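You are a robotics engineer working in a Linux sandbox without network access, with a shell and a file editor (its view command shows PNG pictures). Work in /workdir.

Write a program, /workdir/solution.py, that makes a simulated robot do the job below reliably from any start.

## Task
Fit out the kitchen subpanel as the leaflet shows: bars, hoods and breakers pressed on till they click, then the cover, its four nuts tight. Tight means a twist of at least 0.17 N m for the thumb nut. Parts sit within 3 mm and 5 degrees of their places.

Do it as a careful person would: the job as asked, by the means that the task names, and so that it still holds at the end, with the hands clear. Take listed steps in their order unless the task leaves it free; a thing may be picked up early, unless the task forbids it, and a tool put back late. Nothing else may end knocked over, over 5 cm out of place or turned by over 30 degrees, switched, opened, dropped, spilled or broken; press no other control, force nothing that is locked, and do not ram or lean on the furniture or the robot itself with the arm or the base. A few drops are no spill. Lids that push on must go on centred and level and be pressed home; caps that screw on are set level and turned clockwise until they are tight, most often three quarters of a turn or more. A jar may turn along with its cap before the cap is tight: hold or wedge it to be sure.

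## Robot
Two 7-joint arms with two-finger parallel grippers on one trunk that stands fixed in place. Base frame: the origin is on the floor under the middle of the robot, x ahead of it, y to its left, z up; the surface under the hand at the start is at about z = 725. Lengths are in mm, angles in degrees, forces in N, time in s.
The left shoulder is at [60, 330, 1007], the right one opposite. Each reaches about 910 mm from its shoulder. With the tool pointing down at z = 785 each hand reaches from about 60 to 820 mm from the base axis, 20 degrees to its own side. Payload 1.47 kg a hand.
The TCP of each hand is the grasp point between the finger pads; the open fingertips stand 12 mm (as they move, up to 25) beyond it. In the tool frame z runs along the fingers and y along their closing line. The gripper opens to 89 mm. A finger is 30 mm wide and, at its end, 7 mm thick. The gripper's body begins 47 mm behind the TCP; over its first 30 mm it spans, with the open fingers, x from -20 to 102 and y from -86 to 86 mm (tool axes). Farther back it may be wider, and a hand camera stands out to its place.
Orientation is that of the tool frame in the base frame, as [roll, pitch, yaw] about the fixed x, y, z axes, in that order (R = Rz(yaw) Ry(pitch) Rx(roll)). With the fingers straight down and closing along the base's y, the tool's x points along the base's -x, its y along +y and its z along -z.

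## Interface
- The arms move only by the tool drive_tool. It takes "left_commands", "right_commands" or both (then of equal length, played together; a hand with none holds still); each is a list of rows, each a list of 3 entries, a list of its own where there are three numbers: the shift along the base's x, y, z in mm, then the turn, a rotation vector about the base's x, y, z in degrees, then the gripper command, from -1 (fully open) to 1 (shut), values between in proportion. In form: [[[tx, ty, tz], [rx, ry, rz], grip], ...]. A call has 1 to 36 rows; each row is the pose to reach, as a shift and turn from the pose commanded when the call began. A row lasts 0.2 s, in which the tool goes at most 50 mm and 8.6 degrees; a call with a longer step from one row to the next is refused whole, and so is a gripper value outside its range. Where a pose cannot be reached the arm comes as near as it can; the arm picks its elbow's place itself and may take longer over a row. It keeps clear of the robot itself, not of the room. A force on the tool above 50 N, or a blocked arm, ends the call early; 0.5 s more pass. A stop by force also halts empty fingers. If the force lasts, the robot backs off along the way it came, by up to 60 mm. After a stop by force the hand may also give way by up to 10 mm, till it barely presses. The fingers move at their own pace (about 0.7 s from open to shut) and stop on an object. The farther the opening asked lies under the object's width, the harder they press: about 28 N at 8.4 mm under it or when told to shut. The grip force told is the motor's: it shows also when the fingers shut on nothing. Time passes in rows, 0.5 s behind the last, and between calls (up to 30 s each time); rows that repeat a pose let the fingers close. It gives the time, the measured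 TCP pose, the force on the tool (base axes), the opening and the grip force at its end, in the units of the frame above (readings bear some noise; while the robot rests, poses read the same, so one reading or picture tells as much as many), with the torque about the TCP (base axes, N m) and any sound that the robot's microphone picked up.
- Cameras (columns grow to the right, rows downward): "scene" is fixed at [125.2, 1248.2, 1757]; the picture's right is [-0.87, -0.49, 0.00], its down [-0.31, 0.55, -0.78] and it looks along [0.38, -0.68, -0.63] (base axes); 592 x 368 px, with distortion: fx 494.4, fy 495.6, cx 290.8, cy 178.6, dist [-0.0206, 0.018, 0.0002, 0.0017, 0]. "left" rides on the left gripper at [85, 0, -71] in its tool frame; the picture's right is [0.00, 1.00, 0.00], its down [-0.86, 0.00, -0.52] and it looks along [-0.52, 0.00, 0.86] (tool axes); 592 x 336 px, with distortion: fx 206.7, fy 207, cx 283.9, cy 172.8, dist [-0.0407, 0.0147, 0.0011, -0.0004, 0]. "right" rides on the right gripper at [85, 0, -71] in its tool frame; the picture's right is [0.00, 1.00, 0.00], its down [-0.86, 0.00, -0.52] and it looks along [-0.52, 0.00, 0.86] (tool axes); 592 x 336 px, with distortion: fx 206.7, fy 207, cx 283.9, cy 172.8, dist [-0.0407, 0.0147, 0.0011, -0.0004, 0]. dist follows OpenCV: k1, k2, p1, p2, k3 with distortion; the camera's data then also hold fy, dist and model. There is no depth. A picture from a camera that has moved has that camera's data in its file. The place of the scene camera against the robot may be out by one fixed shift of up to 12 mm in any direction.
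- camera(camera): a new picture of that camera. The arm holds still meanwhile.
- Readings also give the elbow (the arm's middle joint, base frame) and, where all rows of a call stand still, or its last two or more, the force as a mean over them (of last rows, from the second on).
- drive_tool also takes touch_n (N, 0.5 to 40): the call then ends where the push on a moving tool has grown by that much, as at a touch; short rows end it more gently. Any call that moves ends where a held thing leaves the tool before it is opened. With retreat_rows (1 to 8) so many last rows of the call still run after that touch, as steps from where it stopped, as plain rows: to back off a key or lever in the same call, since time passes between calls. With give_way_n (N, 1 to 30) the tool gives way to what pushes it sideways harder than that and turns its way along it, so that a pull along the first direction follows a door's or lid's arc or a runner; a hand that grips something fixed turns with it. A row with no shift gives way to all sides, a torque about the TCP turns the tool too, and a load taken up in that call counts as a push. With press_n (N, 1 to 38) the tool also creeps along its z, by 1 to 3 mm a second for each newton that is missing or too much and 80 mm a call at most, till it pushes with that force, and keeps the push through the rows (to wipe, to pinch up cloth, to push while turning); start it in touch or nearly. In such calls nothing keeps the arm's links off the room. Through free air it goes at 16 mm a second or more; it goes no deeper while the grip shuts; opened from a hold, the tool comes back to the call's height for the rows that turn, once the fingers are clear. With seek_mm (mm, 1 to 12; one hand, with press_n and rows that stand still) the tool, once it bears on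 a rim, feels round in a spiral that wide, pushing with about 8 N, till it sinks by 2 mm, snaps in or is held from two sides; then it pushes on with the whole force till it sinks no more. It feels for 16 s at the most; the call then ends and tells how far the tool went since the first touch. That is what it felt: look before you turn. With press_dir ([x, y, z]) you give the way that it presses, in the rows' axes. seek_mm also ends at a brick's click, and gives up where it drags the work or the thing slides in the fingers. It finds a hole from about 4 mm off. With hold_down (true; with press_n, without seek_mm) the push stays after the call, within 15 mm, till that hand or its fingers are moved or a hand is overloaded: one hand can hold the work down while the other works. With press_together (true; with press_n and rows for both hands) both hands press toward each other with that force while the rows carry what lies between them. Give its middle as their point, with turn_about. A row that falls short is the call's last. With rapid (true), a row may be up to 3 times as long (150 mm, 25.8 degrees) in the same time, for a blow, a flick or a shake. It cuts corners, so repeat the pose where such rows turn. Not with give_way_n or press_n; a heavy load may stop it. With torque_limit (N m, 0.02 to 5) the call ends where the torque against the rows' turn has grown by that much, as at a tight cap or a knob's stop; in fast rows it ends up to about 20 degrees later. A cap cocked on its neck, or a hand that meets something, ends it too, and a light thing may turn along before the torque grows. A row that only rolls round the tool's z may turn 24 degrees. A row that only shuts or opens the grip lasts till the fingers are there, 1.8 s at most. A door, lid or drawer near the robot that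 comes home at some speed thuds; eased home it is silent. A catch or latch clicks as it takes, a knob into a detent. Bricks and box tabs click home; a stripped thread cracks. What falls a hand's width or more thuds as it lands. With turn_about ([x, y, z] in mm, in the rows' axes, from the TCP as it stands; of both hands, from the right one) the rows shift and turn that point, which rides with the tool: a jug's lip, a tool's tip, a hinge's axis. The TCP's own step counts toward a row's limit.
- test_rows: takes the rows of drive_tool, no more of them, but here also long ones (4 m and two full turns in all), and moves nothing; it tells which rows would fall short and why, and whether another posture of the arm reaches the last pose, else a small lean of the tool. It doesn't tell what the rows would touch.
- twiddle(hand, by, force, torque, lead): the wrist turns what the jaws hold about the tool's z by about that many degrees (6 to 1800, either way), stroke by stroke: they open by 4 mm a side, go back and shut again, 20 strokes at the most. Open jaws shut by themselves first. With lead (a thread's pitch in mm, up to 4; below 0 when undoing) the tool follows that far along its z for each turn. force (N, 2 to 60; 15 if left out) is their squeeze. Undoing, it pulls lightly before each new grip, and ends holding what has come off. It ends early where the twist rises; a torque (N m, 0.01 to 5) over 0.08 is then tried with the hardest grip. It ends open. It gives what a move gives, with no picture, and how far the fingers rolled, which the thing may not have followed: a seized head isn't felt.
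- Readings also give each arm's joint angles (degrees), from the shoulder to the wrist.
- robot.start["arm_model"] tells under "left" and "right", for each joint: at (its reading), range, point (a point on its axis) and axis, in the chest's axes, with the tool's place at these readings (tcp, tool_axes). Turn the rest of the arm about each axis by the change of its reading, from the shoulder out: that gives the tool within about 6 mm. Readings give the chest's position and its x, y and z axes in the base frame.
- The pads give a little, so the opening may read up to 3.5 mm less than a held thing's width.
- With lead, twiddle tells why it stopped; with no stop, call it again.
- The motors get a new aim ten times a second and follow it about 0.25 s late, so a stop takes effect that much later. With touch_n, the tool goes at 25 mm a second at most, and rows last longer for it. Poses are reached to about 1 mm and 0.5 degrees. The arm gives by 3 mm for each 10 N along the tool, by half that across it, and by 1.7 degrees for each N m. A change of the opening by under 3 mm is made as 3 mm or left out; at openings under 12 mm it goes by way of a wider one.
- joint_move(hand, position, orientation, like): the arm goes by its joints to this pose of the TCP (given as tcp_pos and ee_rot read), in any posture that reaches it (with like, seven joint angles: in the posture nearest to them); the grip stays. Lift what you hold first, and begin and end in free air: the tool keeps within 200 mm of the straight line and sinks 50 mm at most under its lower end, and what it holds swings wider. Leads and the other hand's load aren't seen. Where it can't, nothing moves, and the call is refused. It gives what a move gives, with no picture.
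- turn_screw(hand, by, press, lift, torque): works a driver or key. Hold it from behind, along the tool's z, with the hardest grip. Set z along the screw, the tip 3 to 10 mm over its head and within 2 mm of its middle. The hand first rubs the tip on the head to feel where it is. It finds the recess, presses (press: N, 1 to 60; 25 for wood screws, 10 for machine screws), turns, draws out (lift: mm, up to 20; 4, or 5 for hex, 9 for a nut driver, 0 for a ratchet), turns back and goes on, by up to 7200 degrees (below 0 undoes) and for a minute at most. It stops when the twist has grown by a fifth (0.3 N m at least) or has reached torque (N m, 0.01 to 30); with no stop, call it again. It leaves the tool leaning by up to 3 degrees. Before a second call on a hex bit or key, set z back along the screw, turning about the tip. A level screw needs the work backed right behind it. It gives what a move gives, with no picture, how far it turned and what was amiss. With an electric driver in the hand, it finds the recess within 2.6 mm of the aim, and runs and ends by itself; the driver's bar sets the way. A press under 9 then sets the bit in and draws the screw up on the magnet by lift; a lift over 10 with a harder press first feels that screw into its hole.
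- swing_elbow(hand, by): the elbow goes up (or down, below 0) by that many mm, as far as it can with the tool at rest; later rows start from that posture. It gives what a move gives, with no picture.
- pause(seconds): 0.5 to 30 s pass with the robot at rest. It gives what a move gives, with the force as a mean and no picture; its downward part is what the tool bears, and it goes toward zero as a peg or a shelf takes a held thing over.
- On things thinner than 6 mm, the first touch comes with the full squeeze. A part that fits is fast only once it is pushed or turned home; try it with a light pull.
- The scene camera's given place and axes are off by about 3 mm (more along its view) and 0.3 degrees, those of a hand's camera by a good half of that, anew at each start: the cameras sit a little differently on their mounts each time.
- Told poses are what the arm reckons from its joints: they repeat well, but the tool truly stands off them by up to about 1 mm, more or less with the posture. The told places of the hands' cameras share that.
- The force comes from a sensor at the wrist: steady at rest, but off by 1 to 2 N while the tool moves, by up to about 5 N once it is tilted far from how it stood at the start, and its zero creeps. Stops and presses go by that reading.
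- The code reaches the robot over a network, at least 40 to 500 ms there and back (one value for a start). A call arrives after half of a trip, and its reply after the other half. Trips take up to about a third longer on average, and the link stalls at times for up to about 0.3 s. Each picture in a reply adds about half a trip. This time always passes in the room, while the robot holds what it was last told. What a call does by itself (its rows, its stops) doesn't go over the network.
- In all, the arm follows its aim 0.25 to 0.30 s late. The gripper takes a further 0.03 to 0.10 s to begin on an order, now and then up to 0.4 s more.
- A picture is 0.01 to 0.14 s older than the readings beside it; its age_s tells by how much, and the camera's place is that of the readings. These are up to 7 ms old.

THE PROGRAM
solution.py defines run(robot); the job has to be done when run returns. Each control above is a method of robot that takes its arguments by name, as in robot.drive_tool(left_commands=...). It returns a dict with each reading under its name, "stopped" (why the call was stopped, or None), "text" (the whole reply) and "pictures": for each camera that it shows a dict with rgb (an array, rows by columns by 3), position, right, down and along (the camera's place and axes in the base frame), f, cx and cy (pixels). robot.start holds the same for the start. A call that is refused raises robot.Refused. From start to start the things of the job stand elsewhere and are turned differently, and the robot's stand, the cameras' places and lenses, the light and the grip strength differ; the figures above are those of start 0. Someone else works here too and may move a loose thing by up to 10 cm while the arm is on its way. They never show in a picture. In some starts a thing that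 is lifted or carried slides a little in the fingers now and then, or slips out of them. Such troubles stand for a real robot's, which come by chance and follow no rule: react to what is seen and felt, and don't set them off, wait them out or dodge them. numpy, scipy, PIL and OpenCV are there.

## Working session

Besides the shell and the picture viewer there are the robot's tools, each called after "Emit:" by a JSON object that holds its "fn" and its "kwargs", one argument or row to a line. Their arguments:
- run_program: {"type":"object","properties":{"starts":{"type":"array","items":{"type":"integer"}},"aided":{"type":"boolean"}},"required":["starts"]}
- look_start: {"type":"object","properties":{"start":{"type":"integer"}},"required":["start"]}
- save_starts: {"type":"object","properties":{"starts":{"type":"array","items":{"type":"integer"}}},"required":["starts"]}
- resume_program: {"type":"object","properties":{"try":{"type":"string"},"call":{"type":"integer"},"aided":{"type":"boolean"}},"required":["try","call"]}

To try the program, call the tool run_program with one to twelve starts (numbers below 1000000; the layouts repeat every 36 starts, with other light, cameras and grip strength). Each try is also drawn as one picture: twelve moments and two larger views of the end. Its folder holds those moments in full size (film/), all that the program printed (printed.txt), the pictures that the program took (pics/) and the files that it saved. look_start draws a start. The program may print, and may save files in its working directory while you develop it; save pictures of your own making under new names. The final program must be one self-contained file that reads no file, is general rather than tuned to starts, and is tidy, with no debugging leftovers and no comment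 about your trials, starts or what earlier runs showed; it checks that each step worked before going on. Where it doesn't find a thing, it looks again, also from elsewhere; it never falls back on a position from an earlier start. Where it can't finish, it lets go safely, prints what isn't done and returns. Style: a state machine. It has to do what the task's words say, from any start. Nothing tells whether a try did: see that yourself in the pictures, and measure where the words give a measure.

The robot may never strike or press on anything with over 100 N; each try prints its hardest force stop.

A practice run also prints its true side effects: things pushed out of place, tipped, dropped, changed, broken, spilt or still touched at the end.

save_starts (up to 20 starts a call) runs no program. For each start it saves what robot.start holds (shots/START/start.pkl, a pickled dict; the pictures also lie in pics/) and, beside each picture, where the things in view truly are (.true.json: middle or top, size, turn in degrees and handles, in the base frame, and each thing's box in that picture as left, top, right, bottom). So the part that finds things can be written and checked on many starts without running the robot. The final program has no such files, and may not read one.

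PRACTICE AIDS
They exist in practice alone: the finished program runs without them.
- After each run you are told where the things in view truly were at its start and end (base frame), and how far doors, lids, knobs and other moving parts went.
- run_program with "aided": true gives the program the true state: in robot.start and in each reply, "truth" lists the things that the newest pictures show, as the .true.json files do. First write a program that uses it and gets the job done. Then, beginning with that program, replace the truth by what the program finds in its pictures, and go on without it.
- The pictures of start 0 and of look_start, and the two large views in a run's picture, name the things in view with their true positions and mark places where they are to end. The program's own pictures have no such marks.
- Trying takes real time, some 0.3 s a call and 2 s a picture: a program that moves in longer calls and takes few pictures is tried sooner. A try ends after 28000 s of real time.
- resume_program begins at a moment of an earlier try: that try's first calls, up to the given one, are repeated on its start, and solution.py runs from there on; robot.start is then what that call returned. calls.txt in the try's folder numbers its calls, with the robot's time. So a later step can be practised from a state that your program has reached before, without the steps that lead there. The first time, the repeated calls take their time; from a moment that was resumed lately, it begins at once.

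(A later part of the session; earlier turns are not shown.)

Emit:
{"fn": "run_program", "kwargs": {
  "starts": [48,49,50,51,52,53,54,55,56,57],
  "aided": true
}}

```text
start 48: the program ran to its end; ended at 1307 s after 679 calls; force stops 0; side effects: none; picture: runs/029_start48/film.png
truly, at the start (base frame, mm): subpanel enclosure middle [663.0, 119.0, 764.0], turned -89.0 degrees; panel cover middle [599.0, 494.0, 739.0], turned -61.0 degrees; neutral bar middle [520.0, 20.0, 734.0], turned -90.0 degrees; ground bar middle [519.0, 240.0, 736.0], turned -98.0 degrees; lug hood middle [596.0, -77.0, 734.0], turned 24.0 degrees; lug hood middle [430.0, -201.0, 734.0], turned 81.0 degrees; double breaker middle [781.0, -224.0, 750.0], turned 95.0 degrees; ground fault breaker middle [507.0, -287.0, 737.0], turned 53.0 degrees; single breaker middle [579.0, -172.0, 737.0], turned 148.0 degrees; single breaker middle [743.0, -379.0, 737.0], turned -86.0 degrees; ground fault breaker middle [680.0, -112.0, 737.0], turned -13.0 degrees; single breaker middle [622.0, -288.0, 737.0], turned -87.0 degrees; single breaker middle [563.0, -381.0, 737.0], turned 81.0 degrees; thumb nut middle [445.0, 178.0, 733.0], turned -138.0 degrees; thumb nut middle [428.0, -33.0, 733.0], turned 96.0 degrees; thumb nut middle [437.0, -150.0, 733.0], turned -26.0 degrees
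truly, at the end (base frame, mm): subpanel enclosure middle [661.0, 119.0, 764.0], turned -89.0 degrees; panel cover middle [599.0, 494.0, 739.0], turned -61.0 degrees; neutral bar middle [758.0, 568.0, 734.0], turned -150.0 degrees; ground bar middle [715.0, 54.0, 770.0], turned 91.0 degrees; lug hood middle [596.0, -77.0, 734.0], turned 24.0 degrees; lug hood middle [430.0, -201.0, 734.0], turned 81.0 degrees; double breaker middle [781.0, -224.0, 750.0], turned 95.0 degrees; ground fault breaker middle [507.0, -287.0, 737.0], turned 53.0 degrees; single breaker middle [579.0, -172.0, 737.0], turned 148.0 degrees; single breaker middle [743.0, -379.0, 737.0], turned -86.0 degrees; ground fault breaker middle [680.0, -112.0, 737.0], turned -13.0 degrees; single breaker middle [622.0, -288.0, 737.0], turned -87.0 degrees; single breaker middle [563.0, -381.0, 737.0], turned 81.0 degrees; thumb nut middle [484.0, 314.0, 733.0], turned -115.0 degrees; thumb nut middle [428.0, -33.0, 733.0], turned 96.0 degrees; thumb nut middle [437.0, -150.0, 733.0], turned -26.0 degrees
drops at {4, 5, 7} [True]
100 Setback in put_down: the neutral bar slipped out
135 Setback in pick: the fingers missed the neutral bar
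533 Setback in put_down: the neutral bar slipped out
679 Not done: neutral bar, hood, hood, double breaker, ground fault breaker, ground fault breaker, single breaker, single breaker, single breaker, single 
left: 15 t 1307.2 real 1390

start 49: the program ran to its end; ended at 1824 s after 973 calls; force stops 0; side effects: sub breaker4 on the floor; picture: runs/029_start49/film.png
truly, at the start (base frame, mm): subpanel enclosure middle [688.0, 121.0, 764.0], turned -90.0 degrees; panel cover middle [611.0, 503.0, 739.0], turned -145.0 degrees; neutral bar middle [534.0, 16.0, 736.0], turned -99.0 degrees; ground bar middle [530.0, 207.0, 736.0], turned -106.0 degrees; lug hood middle [401.0, -76.0, 734.0], turned 92.0 degrees; lug hood middle [544.0, -73.0, 734.0], turned 24.0 degrees; double breaker middle [891.0, -275.0, 750.0], turned -32.0 degrees; ground fault breaker middle [408.0, 3.0, 737.0], turned -113.0 degrees; single breaker middle [582.0, -366.0, 737.0], turned 119.0 degrees; single breaker middle [773.0, -240.0, 737.0], turned 82.0 degrees; ground fault breaker middle [660.0, -107.0, 737.0], turned 65.0 degrees; single breaker middle [464.0, -211.0, 737.0], turned -31.0 degrees; single breaker middle [587.0, -269.0, 737.0], turned -151.0 degrees; thumb nut middle [455.0, 256.0, 733.0], turned 7.0 degrees; thumb nut middle [450.0, 168.0, 733.0], turned 2.0 degrees; thumb nut middle [469.0, -88.0, 733.0], turned 171.0 degrees
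truly, at the end (base frame, mm): subpanel enclosure middle [591.0, 122.0, 764.0], turned -90.0 degrees; panel cover middle [611.0, 503.0, 739.0], turned -145.0 degrees; neutral bar middle [645.0, 177.0, 770.0], turned -90.0 degrees; ground bar middle [644.0, 57.0, 770.0], turned 90.0 degrees; lug hood middle [533.0, 238.0, 771.0], turned 90.0 degrees; double breaker middle [557.0, 175.0, 775.0], turned -90.0 degrees; ground fault breaker middle [556.0, 136.0, 775.0], turned -90.0 degrees; single breaker middle [582.0, -366.0, 737.0], turned 119.0 degrees; single breaker middle [773.0, -240.0, 737.0], turned 82.0 degrees; single breaker middle [464.0, -211.0, 737.0], turned -31.0 degrees; single breaker middle [587.0, -269.0, 737.0], turned -151.0 degrees; thumb nut middle [455.0, 256.0, 733.0], turned 7.0 degrees; thumb nut middle [450.0, 168.0, 733.0], turned 2.0 degrees; thumb nut middle [469.0, -88.0, 733.0], turned 171.0 degrees; thumb nut middle [750.0, -89.0, 733.0], turned 96.0 degrees
drops at {1, 11, 5} [False]
157 Setback in put_down: the double breaker slipped out
278 Setback in insert: DROP ground fault breaker [-71. -67.   0.]
379 Setback in choose: no way to go on with the ground fault breaker
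445 Setback in choose: no way to go on with the ground fault breaker
511 Setback in choose: no way to go on with the ground fault breaker
577 Setback in choose: no way to go on with the ground fault breaker
643 Setback in choose: no way to go on with the ground fault breaker
709 Setback in choose: no way to go on with the ground fault breaker
775 Setback in choose: no way to go on with the ground fault breaker
841 Setback in choose: no way to go on with the ground fault breaker
907 Setback in choose: no way to go on with the ground fault breaker
973 Setback in choose: no way to go on with the ground fault breaker
973 Not done: ground fault breaker, single breaker, single breaker, single breaker, single breaker, cover, nut, nut, nut, nut
left: 10 t 1823.9 real 1871

start 50: the program ran to its end; ended at 2415 s after 933 calls; force stops 0; side effects: none; picture: runs/029_start50/film.png
truly, at the start (base frame, mm): subpanel enclosure middle [685.0, 222.0, 764.0], turned -93.0 degrees; panel cover middle [605.0, 602.0, 739.0], turned 6.0 degrees; neutral bar middle [471.0, -20.0, 734.0], turned -23.0 degrees; ground bar middle [532.0, 325.0, 734.0], turned -101.0 degrees; lug hood middle [463.0, 322.0, 734.0], turned 133.0 degrees; lug hood middle [458.0, -104.0, 734.0], turned 83.0 degrees; double breaker middle [714.0, -20.0, 750.0], turned 108.0 degrees; ground fault breaker middle [539.0, -124.0, 737.0], turned 58.0 degrees; single breaker middle [595.0, 0.0, 737.0], turned 145.0 degrees; single breaker middle [736.0, -137.0, 737.0], turned -173.0 degrees; ground fault breaker middle [523.0, -305.0, 737.0], turned 68.0 degrees; single breaker middle [642.0, -294.0, 737.0], turned -103.0 degrees; single breaker middle [484.0, 129.0, 737.0], turned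 130.0 degrees; thumb nut middle [499.0, 420.0, 733.0], turned -150.0 degrees; thumb nut middle [448.0, 433.0, 733.0], turned -135.0 degrees; thumb nut middle [499.0, 210.0, 733.0], turned 31.0 degrees
truly, at the end (base frame, mm): subpanel enclosure middle [641.0, 245.0, 764.0], turned -94.0 degrees; panel cover middle [641.0, 244.0, 802.0], turned -94.0 degrees; double breaker middle [610.0, 300.0, 775.0], turned -94.0 degrees; ground fault breaker middle [607.0, 262.0, 775.0], turned -94.0 degrees; single breaker middle [600.0, 160.0, 775.0], turned -94.0 degrees; single breaker middle [604.0, 211.0, 775.0], turned -94.0 degrees; ground fault breaker middle [602.0, 186.0, 775.0], turned -94.0 degrees; single breaker middle [606.0, 236.0, 775.0], turned -94.0 degrees; single breaker middle [598.0, 135.0, 775.0], turned -94.0 degrees; thumb nut middle [739.0, 381.0, 798.0], turned 152.0 degrees; thumb nut middle [564.0, 394.0, 798.0], turned -172.0 degrees; thumb nut middle [719.0, 96.0, 798.0], turned -7.0 degrees; thumb nut middle [543.0, 108.0, 798.0], turned 147.0 degrees
drops at {4, 5, 6} [True]
323 fake pop
490 Not sure that every part has clicked home.
512 Setback in insert: DROP single breaker [ 93. -40.   0.]
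657 Setback in insert: DROP cover [-89. -84.   0.]
717 Setback in insert: DROP nut [-21. -45.   0.]
779 Setback in put_down: the nut slipped out
933 The subpanel is fitted out.
left: 0 t 2414.7 real 2851

start 51: the program ran to its end; ended at 2837 s after 1002 calls; force stops 0; side effects: none; picture: runs/029_start51/film.png
truly, at the start (base frame, mm): subpanel enclosure middle [739.0, 162.0, 764.0], turned -100.0 degrees; panel cover middle [655.0, 592.0, 739.0], turned 7.0 degrees; neutral bar middle [617.0, -86.0, 734.0], turned 109.0 degrees; ground bar middle [554.0, 210.0, 736.0], turned -82.0 degrees; lug hood middle [619.0, 424.0, 734.0], turned -40.0 degrees; lug hood middle [510.0, 233.0, 734.0], turned 98.0 degrees; double breaker middle [558.0, -311.0, 750.0], turned -168.0 degrees; ground fault breaker middle [509.0, -205.0, 737.0], turned -151.0 degrees; single breaker middle [489.0, -106.0, 737.0], turned 39.0 degrees; single breaker middle [839.0, -67.0, 737.0], turned 35.0 degrees; ground fault breaker middle [729.0, -93.0, 737.0], turned 7.0 degrees; single breaker middle [675.0, -354.0, 737.0], turned -13.0 degrees; single breaker middle [770.0, -235.0, 737.0], turned 154.0 degrees; thumb nut middle [551.0, 360.0, 733.0], turned 110.0 degrees; thumb nut middle [480.0, 402.0, 733.0], turned -121.0 degrees; thumb nut middle [515.0, 69.0, 733.0], turned -44.0 degrees
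truly, at the end (base frame, mm): subpanel enclosure middle [609.0, 161.0, 764.0], turned -98.0 degrees; panel cover middle [609.0, 161.0, 802.0], turned -98.0 degrees; double breaker middle [582.0, 219.0, 775.0], turned -98.0 degrees; ground fault breaker middle [565.0, 105.0, 775.0], turned -98.0 degrees; single breaker middle [572.0, 156.0, 775.0], turned -98.0 degrees; single breaker middle [557.0, 55.0, 775.0], turned -98.0 degrees; ground fault breaker middle [576.0, 181.0, 775.0], turned -99.0 degrees; single breaker middle [569.0, 131.0, 775.0], turned -98.0 degrees; single breaker middle [561.0, 80.0, 775.0], turned -98.0 degrees; thumb nut middle [501.0, 33.0, 798.0], turned -42.0 degrees; thumb nut middle [542.0, 316.0, 798.0], turned -164.0 degrees; thumb nut middle [717.0, 290.0, 798.0], turned -109.0 degrees; thumb nut middle [675.0, 7.0, 798.0], turned 80.0 degrees
drops at {8, 3, 5} [False]
169 Setback in insert: the double breaker slipped out
394 Setback in insert: DROP single breaker [-14.   0.   0.]
641 Setback in insert: DROP cover [-125.  -22.    0.]
818 Setback in insert: DROP nut [-81. -74.   0.]
1002 The subpanel is fitted out.
left: 0 t 2837.1 real 3172

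start 52: the program ran to its end; ended at 2770 s after 1232 calls; force stops 0; side effects: none; picture: runs/029_start52/film.png
truly, at the start (base frame, mm): subpanel enclosure middle [676.0, 225.0, 764.0], turned -86.0 degrees; panel cover middle [607.0, 611.0, 739.0], turned 116.0 degrees; neutral bar middle [499.0, 17.0, 734.0], turned 167.0 degrees; ground bar middle [519.0, 302.0, 734.0], turned 111.0 degrees; lug hood middle [504.0, 78.0, 734.0], turned -32.0 degrees; lug hood middle [439.0, -51.0, 734.0], turned 77.0 degrees; double breaker middle [681.0, -278.0, 750.0], turned 12.0 degrees; ground fault breaker middle [618.0, -173.0, 737.0], turned -152.0 degrees; single breaker middle [492.0, -148.0, 737.0], turned 70.0 degrees; single breaker middle [836.0, -45.0, 737.0], turned -119.0 degrees; ground fault breaker middle [650.0, -32.0, 737.0], turned -24.0 degrees; single breaker middle [459.0, -311.0, 737.0], turned 63.0 degrees; single breaker middle [791.0, -175.0, 737.0], turned -63.0 degrees; thumb nut middle [505.0, 385.0, 733.0], turned -174.0 degrees; thumb nut middle [474.0, 207.0, 733.0], turned -156.0 degrees; thumb nut middle [524.0, 225.0, 733.0], turned 77.0 degrees
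truly, at the end (base frame, mm): subpanel enclosure middle [586.0, 382.0, 764.0], turned -20.0 degrees; panel cover middle [586.0, 382.0, 802.0], turned -20.0 degrees; double breaker middle [525.0, 367.0, 774.0], turned -20.0 degrees; ground fault breaker middle [561.0, 354.0, 775.0], turned -20.0 degrees; single breaker middle [584.0, 346.0, 774.0], turned -20.0 degrees; single breaker middle [656.0, 320.0, 776.0], turned -20.0 degrees; single breaker middle [608.0, 337.0, 775.0], turned -19.0 degrees; single breaker middle [680.0, 311.0, 776.0], turned -19.0 degrees; thumb nut middle [750.0, 417.0, 798.0], turned 79.0 degrees; thumb nut middle [481.0, 513.0, 798.0], turned 68.0 degrees; thumb nut middle [691.0, 251.0, 798.0], turned -166.0 degrees; thumb nut middle [422.0, 348.0, 798.0], turned 179.0 degrees
drops at {4, 5, 6} [True]
66 Setback in pick: the fingers missed the ground bar
338 fake pop
507 Not sure that every part has clicked home.
540 Setback in insert: DROP single breaker [-39.  34.   0.]
710 Setback in insert: DROP cover [119.   3.   0.]
715 Setback in put_down: something lies where the cover was to go
882 Not sure that every part has clicked home.
987 Setback in insert: DROP nut [62. 54.  0.]
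1232 The subpanel is fitted out.
left: 0 t 2770.4 real 3491

start 53: the program ran to its end; ended at 2790 s after 970 calls; force stops 0; side effects: none; picture: runs/029_start53/film.png
truly, at the start (base frame, mm): subpanel enclosure middle [663.0, 191.0, 764.0], turned -92.0 degrees; panel cover middle [639.0, 542.0, 739.0], turned 93.0 degrees; neutral bar middle [481.0, -67.0, 734.0], turned 47.0 degrees; ground bar middle [519.0, 237.0, 736.0], turned -93.0 degrees; lug hood middle [492.0, 386.0, 734.0], turned 40.0 degrees; lug hood middle [518.0, 142.0, 734.0], turned -165.0 degrees; double breaker middle [676.0, -303.0, 750.0], turned 48.0 degrees; ground fault breaker middle [585.0, -135.0, 758.0], turned -94.0 degrees; single breaker middle [546.0, -318.0, 737.0], turned -135.0 degrees; single breaker middle [699.0, -45.0, 737.0], turned 146.0 degrees; ground fault breaker middle [581.0, -64.0, 737.0], turned -57.0 degrees; single breaker middle [795.0, -188.0, 737.0], turned 99.0 degrees; single breaker middle [647.0, -196.0, 737.0], turned -48.0 degrees; thumb nut middle [418.0, 384.0, 733.0], turned 124.0 degrees; thumb nut middle [502.0, 15.0, 733.0], turned -36.0 degrees; thumb nut middle [460.0, 224.0, 733.0], turned -159.0 degrees
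truly, at the end (base frame, mm): subpanel enclosure middle [643.0, 337.0, 764.0], turned -82.0 degrees; panel cover middle [642.0, 337.0, 802.0], turned -82.0 degrees; double breaker middle [601.0, 385.0, 775.0], turned -82.0 degrees; ground fault breaker middle [607.0, 347.0, 775.0], turned -82.0 degrees; single breaker middle [610.0, 322.0, 774.0], turned -82.0 degrees; single breaker middle [621.0, 246.0, 775.0], turned -82.0 degrees; ground fault breaker middle [617.0, 271.0, 775.0], turned -82.0 degrees; single breaker middle [624.0, 221.0, 775.0], turned -82.0 degrees; single breaker middle [614.0, 297.0, 774.0], turned -82.0 degrees; thumb nut middle [711.0, 491.0, 798.0], turned -146.0 degrees; thumb nut middle [750.0, 208.0, 798.0], turned -29.0 degrees; thumb nut middle [576.0, 184.0, 798.0], turned 152.0 degrees; thumb nut middle [536.0, 467.0, 798.0], turned -179.0 degrees
drops at {1, 5, 6} [True]
284 fake pop
447 Not sure that every part has clicked home.
469 Setback in insert: DROP single breaker [ 80. -46.   0.]
601 Setback in insert: DROP cover [105.  17.   0.]
604 Setback in put_down: the cover slipped out
787 Setback in insert: DROP nut [ 58. -50.   0.]
970 The subpanel is fitted out.
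left: 0 t 2790.2 real 3263

start 54: the program ran to its end; ended at 2536 s after 1066 calls; force stops 0; side effects: none; picture: runs/029_start54/film.png
truly, at the start (base frame, mm): subpanel enclosure middle [655.0, 110.0, 764.0], turned -90.0 degrees; panel cover middle [583.0, 523.0, 739.0], turned -137.0 degrees; neutral bar middle [537.0, -300.0, 734.0], turned -31.0 degrees; ground bar middle [456.0, 126.0, 734.0], turned -165.0 degrees; lug hood middle [450.0, -97.0, 734.0], turned -139.0 degrees; lug hood middle [505.0, 243.0, 734.0], turned 16.0 degrees; double breaker middle [720.0, -145.0, 750.0], turned -139.0 degrees; ground fault breaker middle [427.0, -251.0, 737.0], turned -128.0 degrees; single breaker middle [511.0, -129.0, 737.0], turned -156.0 degrees; single breaker middle [665.0, -251.0, 737.0], turned 144.0 degrees; ground fault breaker middle [611.0, -121.0, 737.0], turned -42.0 degrees; single breaker middle [727.0, -375.0, 737.0], turned 49.0 degrees; single breaker middle [818.0, -257.0, 737.0], turned 53.0 degrees; thumb nut middle [617.0, 304.0, 733.0], turned 25.0 degrees; thumb nut middle [440.0, 288.0, 733.0], turned -145.0 degrees; thumb nut middle [516.0, 73.0, 733.0], turned -14.0 degrees
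truly, at the end (base frame, mm): subpanel enclosure middle [613.0, 92.0, 764.0], turned -90.0 degrees; panel cover middle [613.0, 92.0, 802.0], turned -90.0 degrees; double breaker middle [578.0, 144.0, 775.0], turned -90.0 degrees; ground fault breaker middle [578.0, 106.0, 775.0], turned -90.0 degrees; single breaker middle [579.0, -21.0, 775.0], turned -89.0 degrees; single breaker middle [578.0, 81.0, 775.0], turned -90.0 degrees; ground fault breaker middle [579.0, 30.0, 775.0], turned -89.0 degrees; single breaker middle [578.0, 55.0, 775.0], turned -90.0 degrees; single breaker middle [579.0, 4.0, 775.0], turned -89.0 degrees; thumb nut middle [524.0, 234.0, 798.0], turned -79.0 degrees; thumb nut middle [526.0, -52.0, 798.0], turned 173.0 degrees; thumb nut middle [700.0, 235.0, 798.0], turned 103.0 degrees; thumb nut middle [702.0, -51.0, 798.0], turned -135.0 degrees
drops at {8, 4, 5} [True]
301 Setback in insert: DROP single breaker [-112.    9.    0.]
423 Setback in insert: the single breaker slipped out
581 fake pop
747 Not sure that every part has clicked home.
767 Setback in insert: the single breaker slipped out
848 Setback in insert: the cover slipped out
903 Setback in insert: DROP nut [74. 26.  0.]
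1066 The subpanel is fitted out.
left: 0 t 2535.6 real 3067

start 55: the program ran to its end; ended at 1491 s after 828 calls; force stops 0; side effects: sub hood0 on the floor; picture: runs/029_start55/film.png
truly, at the start (base frame, mm): subpanel enclosure middle [732.0, 116.0, 764.0], turned -90.0 degrees; panel cover middle [641.0, 489.0, 739.0], turned -110.0 degrees; neutral bar middle [482.0, -62.0, 734.0], turned 92.0 degrees; ground bar middle [562.0, 239.0, 734.0], turned -148.0 degrees; lug hood middle [577.0, 51.0, 734.0], turned -9.0 degrees; lug hood middle [539.0, -96.0, 734.0], turned 103.0 degrees; double breaker middle [738.0, -182.0, 750.0], turned -57.0 degrees; ground fault breaker middle [771.0, -352.0, 737.0], turned 79.0 degrees; single breaker middle [875.0, -270.0, 737.0], turned -55.0 degrees; single breaker middle [871.0, -120.0, 737.0], turned 38.0 degrees; ground fault breaker middle [579.0, -164.0, 737.0], turned 129.0 degrees; single breaker middle [628.0, -248.0, 758.0], turned -83.0 degrees; single breaker middle [597.0, -363.0, 737.0], turned 108.0 degrees; thumb nut middle [570.0, -15.0, 733.0], turned 78.0 degrees; thumb nut middle [499.0, 117.0, 733.0], turned -127.0 degrees; thumb nut middle [552.0, 95.0, 733.0], turned -9.0 degrees
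truly, at the end (base frame, mm): subpanel enclosure middle [637.0, 103.0, 764.0], turned -90.0 degrees; panel cover middle [641.0, 489.0, 739.0], turned -110.0 degrees; ground bar middle [690.0, 38.0, 770.0], turned 90.0 degrees; lug hood middle [112.0, -378.0, 9.0], turned -126.0 degrees; double breaker middle [738.0, -182.0, 750.0], turned -57.0 degrees; ground fault breaker middle [771.0, -352.0, 737.0], turned 79.0 degrees; single breaker middle [875.0, -270.0, 737.0], turned -55.0 degrees; single breaker middle [871.0, -120.0, 737.0], turned 38.0 degrees; ground fault breaker middle [579.0, -164.0, 737.0], turned 129.0 degrees; single breaker middle [628.0, -248.0, 758.0], turned -83.0 degrees; single breaker middle [597.0, -363.0, 737.0], turned 108.0 degrees; thumb nut middle [497.0, 42.0, 733.0], turned 75.0 degrees; thumb nut middle [499.0, 117.0, 733.0], turned -127.0 degrees; thumb nut middle [498.0, 299.0, 733.0], turned 45.0 degrees; thumb nut middle [501.0, -215.0, 733.0], turned 5.0 degrees
drops at {10, 3, 5} [True]
45 Setback in put_down: the hood slipped out
234 Setback in choose: no way to go on with the hood
300 Setback in choose: no way to go on with the hood
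366 Setback in choose: no way to go on with the hood
432 Setback in choose: no way to go on with the hood
498 Setback in choose: no way to go on with the hood
564 Setback in choose: no way to go on with the hood
630 Setback in choose: no way to go on with the hood
696 Setback in choose: no way to go on with the hood
762 Setback in choose: no way to go on with the hood
828 Setback in choose: no way to go on with the hood
828 Not done: hood, double breaker, ground fault breaker, ground fault breaker, single breaker, single breaker, single breaker, single breaker, cover, nut
left: 13 t 1490.8 real 1559

start 56: the program ran to its end; ended at 2225 s after 1139 calls; force stops 0; side effects: sub cover on the floor; picture: runs/029_start56/film.png
truly, at the start (base frame, mm): subpanel enclosure middle [685.0, 293.0, 764.0], turned -95.0 degrees; panel cover middle [624.0, 700.0, 739.0], turned 170.0 degrees; neutral bar middle [487.0, 261.0, 734.0], turned 2.0 degrees; ground bar middle [518.0, 461.0, 734.0], turned -132.0 degrees; lug hood middle [592.0, 88.0, 734.0], turned 95.0 degrees; lug hood middle [542.0, 37.0, 734.0], turned 55.0 degrees; double breaker middle [468.0, 115.0, 750.0], turned -23.0 degrees; ground fault breaker middle [623.0, -39.0, 737.0], turned 46.0 degrees; single breaker middle [744.0, -227.0, 737.0], turned 142.0 degrees; single breaker middle [483.0, -96.0, 737.0], turned 91.0 degrees; ground fault breaker middle [459.0, 1.0, 737.0], turned 94.0 degrees; single breaker middle [557.0, -265.0, 737.0], turned 152.0 degrees; single breaker middle [628.0, -125.0, 758.0], turned -74.0 degrees; thumb nut middle [478.0, 529.0, 733.0], turned 97.0 degrees; thumb nut middle [472.0, 334.0, 733.0], turned -175.0 degrees; thumb nut middle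 [708.0, 42.0, 733.0], turned 131.0 degrees
truly, at the end (base frame, mm): subpanel enclosure middle [688.0, 785.0, 764.0], turned -69.0 degrees; panel cover middle [26.0, 728.0, 13.0], turned 28.0 degrees; neutral bar middle [718.0, 855.0, 770.0], turned -69.0 degrees; ground bar middle [761.0, 743.0, 770.0], turned 111.0 degrees; lug hood middle [592.0, 872.0, 771.0], turned -159.0 degrees; lug hood middle [636.0, 889.0, 771.0], turned 111.0 degrees; double breaker middle [636.0, 822.0, 776.0], turned -70.0 degrees; ground fault breaker middle [678.0, 715.0, 774.0], turned -69.0 degrees; single breaker middle [696.0, 667.0, 774.0], turned -69.0 degrees; single breaker middle [659.0, 762.0, 775.0], turned -69.0 degrees; ground fault breaker middle [650.0, 786.0, 776.0], turned -69.0 degrees; single breaker middle [687.0, 691.0, 774.0], turned -69.0 degrees; single breaker middle [668.0, 738.0, 774.0], turned -69.0 degrees; thumb nut middle [478.0, 529.0, 733.0], turned 97.0 degrees; thumb nut middle [472.0, 334.0, 733.0], turned -175.0 degrees; thumb nut middle [427.0, -174.0, 733.0], turned -32.0 degrees
drops at {10, 4, 5} [False]
225 Setback in insert: DROP ground fault breaker [120. -83.   0.]
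418 Setback in insert: the single breaker slipped out
533 Setback in insert: DROP cover [-2. 34.  0.]
538 Setback in put_down: something lies where the cover was to go
542 Setback in put_down: the cover slipped out
675 Setback in press_again: the left hand fell short
776 Setback in press_again: the left hand fell short
849 Setback in press_again: the left hand fell short
951 Setback in press_again: the left hand fell short
1011 Setback in press_again: the left hand fell short
1054 Setback in press_again: the left hand fell short
1138 Setback in press_again: the left hand fell short
1138 Not done: cover, nut, nut, nut, nut
left: 5 t 2224.9 real 2562

start 57: the program ran to its end; ended at 2770 s after 1222 calls; force stops 1, the hardest at 52 N; side effects: none; picture: runs/029_start57/film.png
truly, at the start (base frame, mm): subpanel enclosure middle [674.0, 111.0, 764.0], turned -94.0 degrees; panel cover middle [583.0, 526.0, 739.0], turned -98.0 degrees; neutral bar middle [472.0, 99.0, 734.0], turned 116.0 degrees; ground bar middle [645.0, 322.0, 734.0], turned -2.0 degrees; lug hood middle [474.0, -106.0, 734.0], turned 124.0 degrees; lug hood middle [436.0, -17.0, 734.0], turned 139.0 degrees; double breaker middle [780.0, -338.0, 750.0], turned 46.0 degrees; ground fault breaker middle [506.0, -296.0, 737.0], turned -135.0 degrees; single breaker middle [606.0, -408.0, 737.0], turned -31.0 degrees; single breaker middle [596.0, -169.0, 737.0], turned -115.0 degrees; ground fault breaker middle [492.0, -405.0, 737.0], turned -28.0 degrees; single breaker middle [609.0, -281.0, 737.0], turned 49.0 degrees; single breaker middle [730.0, -153.0, 737.0], turned -161.0 degrees; thumb nut middle [481.0, 309.0, 733.0], turned 136.0 degrees; thumb nut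 middle [424.0, 238.0, 733.0], turned 66.0 degrees; thumb nut middle [475.0, -182.0, 733.0], turned -137.0 degrees
truly, at the end (base frame, mm): subpanel enclosure middle [622.0, 85.0, 764.0], turned -91.0 degrees; panel cover middle [623.0, 84.0, 802.0], turned -91.0 degrees; double breaker middle [589.0, 139.0, 775.0], turned -91.0 degrees; ground fault breaker middle [588.0, 101.0, 774.0], turned -91.0 degrees; single breaker middle [585.0, -1.0, 775.0], turned -91.0 degrees; single breaker middle [587.0, 75.0, 774.0], turned -91.0 degrees; ground fault breaker middle [586.0, 24.0, 774.0], turned -91.0 degrees; single breaker middle [587.0, 50.0, 775.0], turned -91.0 degrees; single breaker middle [585.0, -26.0, 775.0], turned -91.0 degrees; thumb nut middle [531.0, -56.0, 798.0], turned 90.0 degrees; thumb nut middle [707.0, -60.0, 798.0], turned 20.0 degrees; thumb nut middle [538.0, 230.0, 798.0], turned -118.0 degrees; thumb nut middle [714.0, 226.0, 798.0], turned 45.0 degrees
drops at {10, 3, 5} [True]
145 Setback in pick: the double breaker is not where it was
256 Setback in insert: DROP ground fault breaker [ 3. 45.  0.]
354 Setback in insert: the ground fault breaker slipped out
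504 fake pop
673 Not sure that every part has clicked home.
727 Setback in insert: DROP cover [54.  1.  0.]
728 Setback in recover: the cover slipped out
772 Setback in choose: no way to go on with the cover
814 Setback in choose: no way to go on with the cover
856 Setback in choose: no way to go on with the cover
898 Setback in choose: no way to go on with the cover
940 Setback in choose: no way to go on with the cover
1076 Setback in insert: DROP nut [68. 85.  0.]
1222 The subpanel is fitted out.
left: 0 t 2770.4 real 3225
```

```bash
cd /workdir; grep -E "^(PLAN|!!|   stray)" runs/029_start48/log.txt | cut -c1-165
```

```text
PLAN ground bar left cost 5.0 w72 at [515.5 240.4 749.3] tilt 15 up [0. 0. 1.] -> None [464.5 340.6 749.3] tilt 15 up [0. 0. 1.]
PLAN enclosure right cost 0.6 w3 at [560.1 117.7 796.5] tilt 0 up [0. 0. 1.] -> None [540.1 117.7 796.5] tilt 0 up [0. 0. 1.]
PLAN nut left cost 4.8 w24 at [476.2  49.4 753.9] tilt 0 up [0. 0. 1.] -> None [ 503.4 -125.2  753.9] tilt 0 up [0. 0. 1.]
PLAN ground bar left cost 6.2 w18 at [465.8 336.2 757. ] tilt 0 up [0. 0. 1.] -> (65, 53, 34) [701.9  51.7 791. ] tilt 0 up [0. 0. 1.]
PLAN enclosure right cost 0.6 w3 at [543.8 115.4 796.5] tilt 0 up [0. 0. 1.] -> None [563.8 115.4 796.5] tilt 0 up [0. 0. 1.]
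PLAN neutral bar right cost 34.0 w16 at [518.8 -34.1 756.5] tilt 30 up [0. 1. 0.] -> None [448.6 303.5 756.6] tilt 30 up [0. 1. 0.]
!! Setback in put_down: the neutral bar slipped out
PLAN neutral bar right cost 14.4 w22 at [493.3  30.4 755. ] tilt 0 up [ 0. -1.  0.] -> HO [515.8 102.  864.7] g2 [-12.   0.  32.] (-55, 53, 34) [713.8 186.4 791. ] t
!! Setback in pick: the fingers missed the neutral bar
PLAN nut left cost 4.0 w24 at [445.5 177.8 753.9] tilt 0 up [0. 0. 1.] -> None [483.4 314.8 753.9] tilt 0 up [0. 0. 1.]
PLAN neutral bar left cost 28.5 w20 at [492.8 151.4 761.7] tilt 21 up [0. 1. 0.] -> None [735.1 599.  761.7] tilt 21 up [0. 1. 0.]
PLAN neutral bar left cost 26.9 w16 at [729.1 605.1 762.7] tilt 15 up [0. 1. 0.] -> None [730.  624.8 762.7] tilt 15 up [0. 1. 0.]
PLAN neutral bar left cost 24.9 w20 at [732.4 626.7 759.1] tilt 15 up [0. 1. 0.] -> None [732.4 626.2 759.1] tilt 15 up [0. 1. 0.]
PLAN neutral bar left cost 25.0 w20 at [732.8 625.9 759.1] tilt 15 up [0. 1. 0.] -> None [731.5 609.5 759.1] tilt 15 up [0. 1. 0.]
PLAN neutral bar left cost 56.7 w22 at [737.5 602.8 758.1] tilt 15 up [0. 1. 0.] -> None [752.8 565.9 758.1] tilt 15 up [0. 1. 0.]
PLAN neutral bar left cost 26.7 w36 at [723.4 556.  755.1] tilt 15 up [0. 1. 0.] -> None [715.1 600.1 755.1] tilt 15 up [0. 1. 0.]
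PLAN neutral bar left cost 54.2 w22 at [745.5 618.6 758.1] tilt 15 up [0. 1. 0.] -> None [752.8 565.9 758.1] tilt 15 up [0. 1. 0.]
PLAN neutral bar left cost 27.7 w20 at [748.7 572.7 761.8] tilt 21 up [0. 1. 0.] -> None [727.9 632.  761.8] tilt 21 up [0. 1. 0.]
PLAN neutral bar left cost 53.9 w22 at [732.6 626.7 758.1] tilt 15 up [0. 1. 0.] -> None [752.8 565.9 758.1] tilt 15 up [0. 1. 0.]
PLAN neutral bar left cost 58.2 w22 at [746.  562.3 759.1] tilt 30 up [0. 1. 0.] -> None [745.8 541.8 759.1] tilt 30 up [0. 1. 0.]
PLAN neutral bar left cost 26.3 w20 at [748.2 552.1 761.8] tilt 21 up [0. 1. 0.] -> None [727.8 632.1 761.8] tilt 21 up [0. 1. 0.]
PLAN neutral bar left cost 53.9 w22 at [733.1 628.1 758.1] tilt 15 up [0. 1. 0.] -> None [752.8 565.9 758.1] tilt 15 up [0. 1. 0.]
PLAN neutral bar left cost 58.2 w22 at [747.  562.4 759.1] tilt 30 up [0. 1. 0.] -> None [745.8 541.8 759.1] tilt 30 up [0. 1. 0.]
PLAN neutral bar left cost 27.3 w20 at [731.8 541.3 759.1] tilt 15 up [0. 1. 0.] -> None [718.5 588.5 759.1] tilt 15 up [0. 1. 0.]
PLAN neutral bar left cost 54.2 w22 at [735.1 604.5 758.1] tilt 15 up [0. 1. 0.] -> None [752.8 565.9 758.1] tilt 15 up [0. 1. 0.]
!! Setback in put_down: the neutral bar slipped out
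PLAN neutral bar left cost 53.9 w22 at [717.  613.6 758.1] tilt 15 up [0. 1. 0.] -> None [752.8 565.9 758.1] tilt 15 up [0. 1. 0.]
PLAN neutral bar left cost 27.7 w20 at [725.  558.9 759.1] tilt 15 up [0. 1. 0.] -> None [714.9 602.5 759.1] tilt 15 up [0. 1. 0.]
PLAN neutral bar left cost 54.6 w22 at [736.1 622.2 758.1] tilt 15 up [0. 1. 0.] -> None [752.8 565.9 758.1] tilt 15 up [0. 1. 0.]
PLAN neutral bar left cost 58.2 w22 at [746.3 562.4 759.1] tilt 30 up [0. 1. 0.] -> None [745.8 541.8 759.1] tilt 30 up [0. 1. 0.]
PLAN neutral bar left cost 28.1 w36 at [724.1 536.6 755.6] tilt 15 up [0. 1. 0.] -> None [715.1 599.9 755.6] tilt 15 up [0. 1. 0.]
PLAN neutral bar left cost 54.2 w22 at [746.4 616.8 758.1] tilt 15 up [0. 1. 0.] -> None [752.8 565.9 758.1] tilt 15 up [0. 1. 0.]
!! Not done: neutral bar, hood, hood, double breaker, ground fault breaker, ground fault breaker, single breaker, single breaker, single breaker, single breaker, cov
```

```bash
cd /workdir && grep -E "^(PLAN|!!|   stray)" runs/029_start55/log.txt | cut -c1-165 | head -8; sed -n '/^== 3[0-9] pick/,/^== 4[0-9] survey/p' runs/029_start55/log.txt | cut -c1-170 | tail -14; echo; grep -h -B1 "slipped out" runs/02[1-9]*/log.txt | grep "left the tool" | awk '{print $3,$4,$5,$6,$7,$8}' | tr '\n' ';'
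```

```text
PLAN nut left cost 4.2 w24 at [553.1  95.3 753.9] tilt 0 up [0. 0. 1.] -> None [496.9 300.1 753.9] tilt 0 up [0. 0. 1.]
PLAN hood left cost 3.1 w23 at [577.8  51.3 758.9] tilt 0 up [0. 0. 1.] -> None [496.8  40.  758.9] tilt 0 up [0. 0. 1.]
!! Setback in put_down: the hood slipped out
PLAN nut right cost 4.6 w24 at [571.2 -15.  753.9] tilt 0 up [0. 0. 1.] -> None [496.9  40.1 753.9] tilt 0 up [0. 0. 1.]
PLAN ground bar left cost 8.5 w22 at [562.6 239.6 755. ] tilt 0 up [0. 1. 0.] -> None [517.8 621.7 755. ] tilt 0 up [0. 1. 0.]
PLAN enclosure left cost 0.8 w3 at [629.9 117.6 796.5] tilt 0 up [0. 0. 1.] -> None [529.9  97.6 796.5] tilt 0 up [0. 0. 1.]
PLAN neutral bar right cost 11.6 w22 at [ 483.6 -104.   752. ] tilt 0 up [0. 1. 0.] -> HO [520.  102.6 862.6] g2 [12.  0. 32.] (-55, 53, 34) [690.8 171.5 791. ] tilt
PLAN ground bar left cost 14.0 w72 at [520.6 618.3 747.9] tilt 0 up [0. 1. 0.] -> HO [ 514.1 -215.2  862.8] g2 [-6.5  0.  31.1] (65, 53, 34) [690.   33.4 790.1] tilt
== 39 pick real 126 cpu 20
40 t91 l drive16  [578.   51.1 845.5] F [-0.1 -0.1 -0.1] T [0.01, 0.0, 0.01] o 35.5 q [6, 33, 26, 95, -16, 55, 31] 
   align a0041_hood met 0.89 moved [-0.9  0.4  0. ] [-0.  -0.  -0.8] err [-0.1  0.7  0.5] yaw -8.13 (-9.0, 0)
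42 t96 l drive19 {'touch_n': 4.0} [576.2  51.4 758.7] F [-0.2 -0.1 -0.1] T [0.01, -0.01, 0.01] o 35.5 q [8, 40, 22, 98, -21, 44, 33] 
43 t97 l drive1  [576.3  51.5 758.7] F [-0.2 -0.3 -0.1] T [0.04, -0.01, 0.01] o 23.0 q [8, 40, 22, 98, -21, 44, 33] 
   align a0044_hood met 0.62 moved [-0.  -0.1  0. ] [ 0. -0. -0.] err [-0.1 -0.5  0.5] yaw -7.80 (-8.0, 0)
== 44 put_down real 137 cpu 20
45 t100 l drive10  [496.9  40.2 855. ] F [-0.4 -0.2 -0.1] T [0.02, -0.06, 0.0] o 0.0 q [1, 21, 34, 113, -15, 49, 14] heard: thud | stopped in row 10 (left hand): the held
!! Setback in put_down: the hood slipped out
== 45 recover real 142 cpu 20
46 t101 l drive1  [497.   40.4 855. ] F [-0.3 -0.1 -0.3] T [0.01, -0.03, 0.01] o 0.0 q [1, 21, 34, 113, -15, 49, 14] heard: thud
47 t103 l drive1  [497.   40.4 855. ] F [-0.2 -0.2 -0.3] T [0.02, -0.03, 0.0] o 34.7 q [1, 21, 34, 113, -15, 49, 14] 
== 47 survey real 145 cpu 20

l drive24 [520.8 -37.6 839.7] F;r drive10 [524. -38.3 849.9] F;r drive13 [607.7 -88.8 843.5] F;r drive13 [ 606.2 -111.7 843.9];r drive20 [552.9 -30.2 840. ];r drive19 [ 683.8 -283.5 847.8];r drive24 [ 536. -211.4 850.9];l drive18 [517. 358.6 886.2] F;l drive12 [ 549.4 -116.3 897.;l drive24 [648.8 491.3 852.4] F;l drive12 [501.1 324.8 850.3] F;l drive19 [455.4 102.3 849.7] F;l drive17 [660.1 283.3 860.1] F;l drive19 [626.9 207. 870.4] F;l drive14 [567.3 231.2 860.3] F;l drive26 {'touch_n': 4.0} [ 632.1;r drive18 [495.1 75.2 856.2] F;l drive11 [735.3 606.3 854.2] F;r drive23 [ 789.5 -284.6 869.4];l drive20 [628.5 186.3 896.2] F;l drive22 [617.7 508.4 853.3] F;l drive13 [590.8 11.7 899.7] F;l drive17 [579.6 -78.7 904. ];l drive25 [591.9 515.7 845.7] F;l drive10 [496.9 40.2 855. ];l drive19 [ 532.7 -124.3 897.2];r drive21 [ 471.1 -298.1 891.4];l drive1 [635.4 33.4 851.6] F;
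```

```bash
cd /workdir && for r in 52 53 56; do echo "--- $r"; sed -n '/DROP cover/,$p' runs/029_start$r/log.txt | grep -vE "^(\[|strays)" | awk '/== .* (fish|pick) /{f=1} /stray cover|PLAN/{print} f{print; n++} n>13{exit}' | sed 's/ T \[[^]]*\]//; s/ q \[[^]]*\]//' | cut -c1-190; done
```

```text
--- 52
PLAN nut left cost 3.5 w24 at [475.1 426.  753.9] tilt 0 up [0. 0. 1.] -> None [478.3 405.8 753.9] tilt 0 up [0. 0. 1.]
== 884 pick real 1846 cpu 113
885 t1556 l drive6  [475.4 426.5 845.4] F [-1.  -0.2  0.1] o 36.0 stops so far: 3
   align a0886_nut met 0.77 moved [-0.5 -0.3 -0. ] [ 0. -0.  0.] err [-0.4  1.7 -0. ] yaw -160.31 (169.0, 0)
887 t1560 l drive20 {'touch_n': 4.0} [474.  426.2 754.2] F [-0.6  0.   0.4] o 36.0 stops so far: 3
888 t1562 l drive1  [473.8 426.3 754.1] F [-0.7  0.   0.4] o 24.0 stops so far: 3
   align a0889_nut met 0.82 moved [-1.2  0.2 -0.2] [ 0.  0. -0.] err [-0.4 -1.  -0.3] yaw -160.00 (169.0, 1)
== 889 put_down real 1853 cpu 113
890 t1564 l drive9  [479.  405.8 850.2] F [-0.9  0.  -0.2] o 24.0 stops so far: 3
   align a0891_nut met 0.91 moved [ 0.2  0.1 -0.1] [ 0.  0. -0.] err [-1.5 -0.6 -0.4] yaw -180.00 (149.0, 0)
892 t1569 l drive22 {'touch_n': 4.0} [479.2 406.3 753.8] F [-1.2 -0.2  1.1] o 24.0 stops so far: 3 | stopped in row 22 (left hand): the force on the tool changed by as much as was asked; the
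893 t1570 l drive1  [479.2 406.3 753.7] F [-0.6 -0.2  0.5] o 35.7 stops so far: 3
894 t1572 l drive5  [479.2 405.9 845.6] F [-0.8 -0.2  0.2] o 35.7 stops so far: 3
== 894 choose real 1864 cpu 113
895 t1575 l drive7  [400.9 579.3 940.3] F [-1.  0.  0.] o 35.7 stops so far: 3
--- 53
   stray cover merit 1.40 [588.4 586.1 778.5] err [-0.6  0.1  1.5]
PLAN cover left cost 6.5 w14 at [599.4 585.9 799.7] tilt 1 up [0.2 0.  1. ] -> None [ 624.2 -144.4  759.1] tilt 15 up [0. 0. 1.]
== 661 fish real 1662 cpu 110
662 t1495 l drive14  [599.4 584.8 870.5] F [ 0.6  0.9 -1.1] o 25.6 stops so far: 1
663 t1499 l drive15 {'touch_n': 4.0} [598.9 585.9 799.3] F [ 0.9  0.9 -1.1] o 25.6 stops so far: 1
664 t1500 l drive1  [598.9 586.  799.8] F [ 0.1  0.8 -0.8] o 14.0 stops so far: 1
665 t1504 l drive15 {'touch_n': 9} [598.7 586.3 869.9] F [ 0.9  1.  -6.2] o 14.0 stops so far: 1
== 665 put_down real 1672 cpu 110
666 t1512 l drive34  [ 624.7 -144.7  854.1] F [ 0.8  0.8 -6.1] o 14.0 stops so far: 1
667 t1518 l drive25 {'touch_n': 4.0} [ 624.2 -143.3  760.6] F [ 0.6  0.4 -3.4] o 14.0 stops so far: 1 | stopped in row 22 (left hand): the force on the tool changed by as much as was asked; 
668 t1519 l drive1  [ 624.5 -143.5  760.9] F [ 0.7  0.7 -1.2] o 26.8 stops so far: 1
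669 t1521 l drive5  [ 624.5 -143.7  848.9] F [ 0.9  0.7 -1.3] o 26.8 stops so far: 1
== 669 choose real 1687 cpu 110
== 669 survey real 1687 cpu 110
670 t1524 l joint0  [400.6 579.1 939.8] F [ 0.9  1.  -1.3] o 26.8 stops so far: 1
671 t1526 r joint0  [ 400.8 -499.6  940.1] F [-0.3 -0.3 -0.3] o 88.8 stops so far: 1
--- 56
```

```bash
cd /workdir && for r in 52 53 56 57; do echo "--- $r"; grep -B3 -A13 'DROP cover' runs/029_start$r/log.txt | grep -vE "^(\[|strays)" | sed 's/ T \[[^]]*\]//; s/ q \[[^]]*\]//; s/stops so far: [0-9]*//' | cut -c1-150; done
```

```text
--- 52
== 708 insert real 1496 cpu 106
709 t1294 l drive36  [643.8 117.6 851.3] F [-0.7 -0.5 -4.6] o 14.1 
710 t1295 l drive1  [643.7 117.8 851.2] F [-0.6 -0.4  0.1] o 33.6 
!! Setback in insert: DROP cover [119.   3.   0.]
== 710 recover real 1505 cpu 106
711 t1296 l drive1  [643.6 117.8 851. ] F [ 0.  -0.3  0.4] o 14.1 
== 712 put_down real 1506 cpu 106
713 t1302 l drive24  [587.7 626.5 852.3] F [ 0.3 -2.4  2. ] o 14.7 heard: pop, pop, pop, pop, pop, pop, pop | 
   align a0714_cover met 0.33 moved [0.  0.3 7.4] [-0.1  3.3  0. ] err [-4.6 -0.9 -7.2] yaw -0.20 (0.0, 8)
715 t1303 l drive21 {'touch_n': 4.0} [587.2 627.2 852.7] F [-1.9 -0.3  1.1] o 14.7  | stopped in row 2 (left hand): the force on the tool changed by a
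!! Setback in put_down: something lies where the cover was to go
== 715 recover real 1525 cpu 106
716 t1304 l drive1  [587.4 626.9 852.7] F [-2.   0.2  0.1] o 14.7 
717 t1305 l drive2  [588.3 626.9 867.5] F [-0.8 -0.4 -4.3] o 14.4 
== 718 put_down real 1528 cpu 106
719 t1313 l drive33  [ 634.2 -102.9  856.7] F [-0.9 -0.3 -4.7] o 14.1 
   align a0720_cover met 0.38 moved [ 0.1 -0.4  0.8] [ 0.   2.  -0.1] err [-2.2  2.  -7.5] yaw 89.91 (90.0, 3)
--- 53
== 599 insert real 1549 cpu 91
600 t1363 l drive28  [644.5  92.6 851.6] F [ 0.3  1.2 -5.6] o 14.0 
601 t1364 l drive1  [645.   92.6 852.4] F [ 0.7  1.1 -1.1] o 33.5 
!! Setback in insert: DROP cover [105.  17.   0.]
== 601 recover real 1557 cpu 91
602 t1366 l drive1  [645.   92.8 852.1] F [ 1.6  1.2 -1. ] o 14.0 
== 603 put_down real 1560 cpu 91
604 t1371 l drive22  [617.7 508.4 853.3] F [ 0.1  1.4 -1.1] o 0.0  | stopped in row 20 (left hand): the held thing left the tool; the commanded pose i
!! Setback in put_down: the cover slipped out
== 604 recover real 1567 cpu 91
605 t1372 l drive1  [617.7 508.3 853.2] F [ 0.6  1.1 -1. ] o 0.0 
606 t1374 l drive1  [617.6 508.3 853.2] F [ 0.5  1.1 -1. ] o 26.0 
== 606 survey real 1569 cpu 91
607 t1376 l joint0  [399.8 580.8 940.4] F [ 0.7  1.2 -0.9] o 26.0 
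608 t1377 r joint0  [ 399.4 -500.1  940.4] F [-1.  -0.1 -0.2] o 88.8 
609 t1379 r drive6  [ 415.4 -330.3  945.2] F [-0.6 -0.4 -0.7] o 88.8 
611 t1382 r drive8  [ 665.5 -329.7  944.5] F [-0.8 -0.4 -0.3] o 88.8 
--- 56
== 531 insert real 1227 cpu 89
532 t1108 l drive23  [697.8 291.6 851.3] F [-0.5  0.4 -5.4] o 14.0 
533 t1109 l drive1  [697.5 291.3 852.4] F [ 0.1  0.4 -0.4] o 33.5 
!! Setback in insert: DROP cover [-2. 34.  0.]
== 533 recover real 1234 cpu 89
534 t1111 l drive1  [697.4 291.2 852.1] F [ 1.1 -0.2 -0.6] o 14.0 
== 535 put_down real 1236 cpu 89
536 t1118 l drive26  [552.9 -97.4 851.7] F [ 0.1  0.2 -0.5] o 14.5 heard: pop, pop
   align a0537_cover met 0.39 moved [-0.5 -0.2  3.4] [-0.  -0.2 -0.1] err [ -0.2   1.5 -11.2] yaw 90.21 (90.0, 5)
538 t1120 l drive21 {'touch_n': 4.0} [552.8 -96.5 840.6] F [-0.5  0.3 -0.6] o 14.0 stopped in row 4 (left hand): the force on the tool changed by as m
!! Setback in put_down: something lies where the cover was to go
== 538 recover real 1249 cpu 89
539 t1121 l drive1  [552.  -97.4 841.2] F [-0.1  0.2 -0.5] o 14.0 
540 t1122 l drive2  [551.8 -97.1 856.9] F [ 0.3  0.  -5.5] o 14.0 
== 541 put_down real 1252 cpu 89
542 t1130 l drive31  [587.5 641.3 858.9] F [ -0.4 -10.6  -1.3] o 21.2 heard: pop, pop, pop, pop, pop
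!! Setback in put_down: the cover slipped out
--- 57
== 725 insert real 1533 cpu 106
726 t1328 l drive26  [633.3  32.8 845.6] F [ 0.4 -0.1 -4.7] o 69.9 , the hardest at 52 N
727 t1329 l drive1  [633.4  32.8 846.6] F [0.5 0.  0.2] o 88.8 , the hardest at 52 N
!! Setback in insert: DROP cover [54.  1.  0.]
== 727 recover real 1540 cpu 106
728 t1331 l drive1  [635.4  33.4 851.6] F [1.2 0.  3.3] o 0.0 , the hardest at 52 N | stopped in row 1 (left hand): the held thing left the tool; the 
!! Setback in recover: the cover slipped out
== 728 recover real 1542 cpu 106
729 t1332 l drive1  [634.7  32.6 851.6] F [ 0.8 -0.2  3.3] o 0.0 , the hardest at 52 N
730 t1333 l drive1  [635.1  34.1 849.9] F [0.3 0.  0.1] o 82.0 , the hardest at 52 N
== 730 survey real 1545 cpu 106
731 t1336 l joint0  [401.3 579.8 940.4] F [ 0.5 -0.1  0.3] o 82.0 , the hardest at 52 N
732 t1337 r joint0  [ 400.6 -500.3  939.8] F [0.4 0.  0.2] o 14.8 , the hardest at 52 N
733 t1339 r drive6  [ 414.3 -329.8  945.1] F [1.  0.7 0.1] o 88.8 , the hardest at 52 N
735 t1341 r drive8  [ 665.5 -330.2  945.3] F [ 1.1  0.5 -0.2] o 88.8 , the hardest at 52 N
737 t1344 r drive8  [664.8 -79.1 945.4] F [0.8 0.6 0.4] o 88.8 , the hardest at 52 N
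739 t1346 r drive8  [414.3 -81.4 943.8] F [1.2 0.3 0.2] o 88.8 , the hardest at 52 N
```

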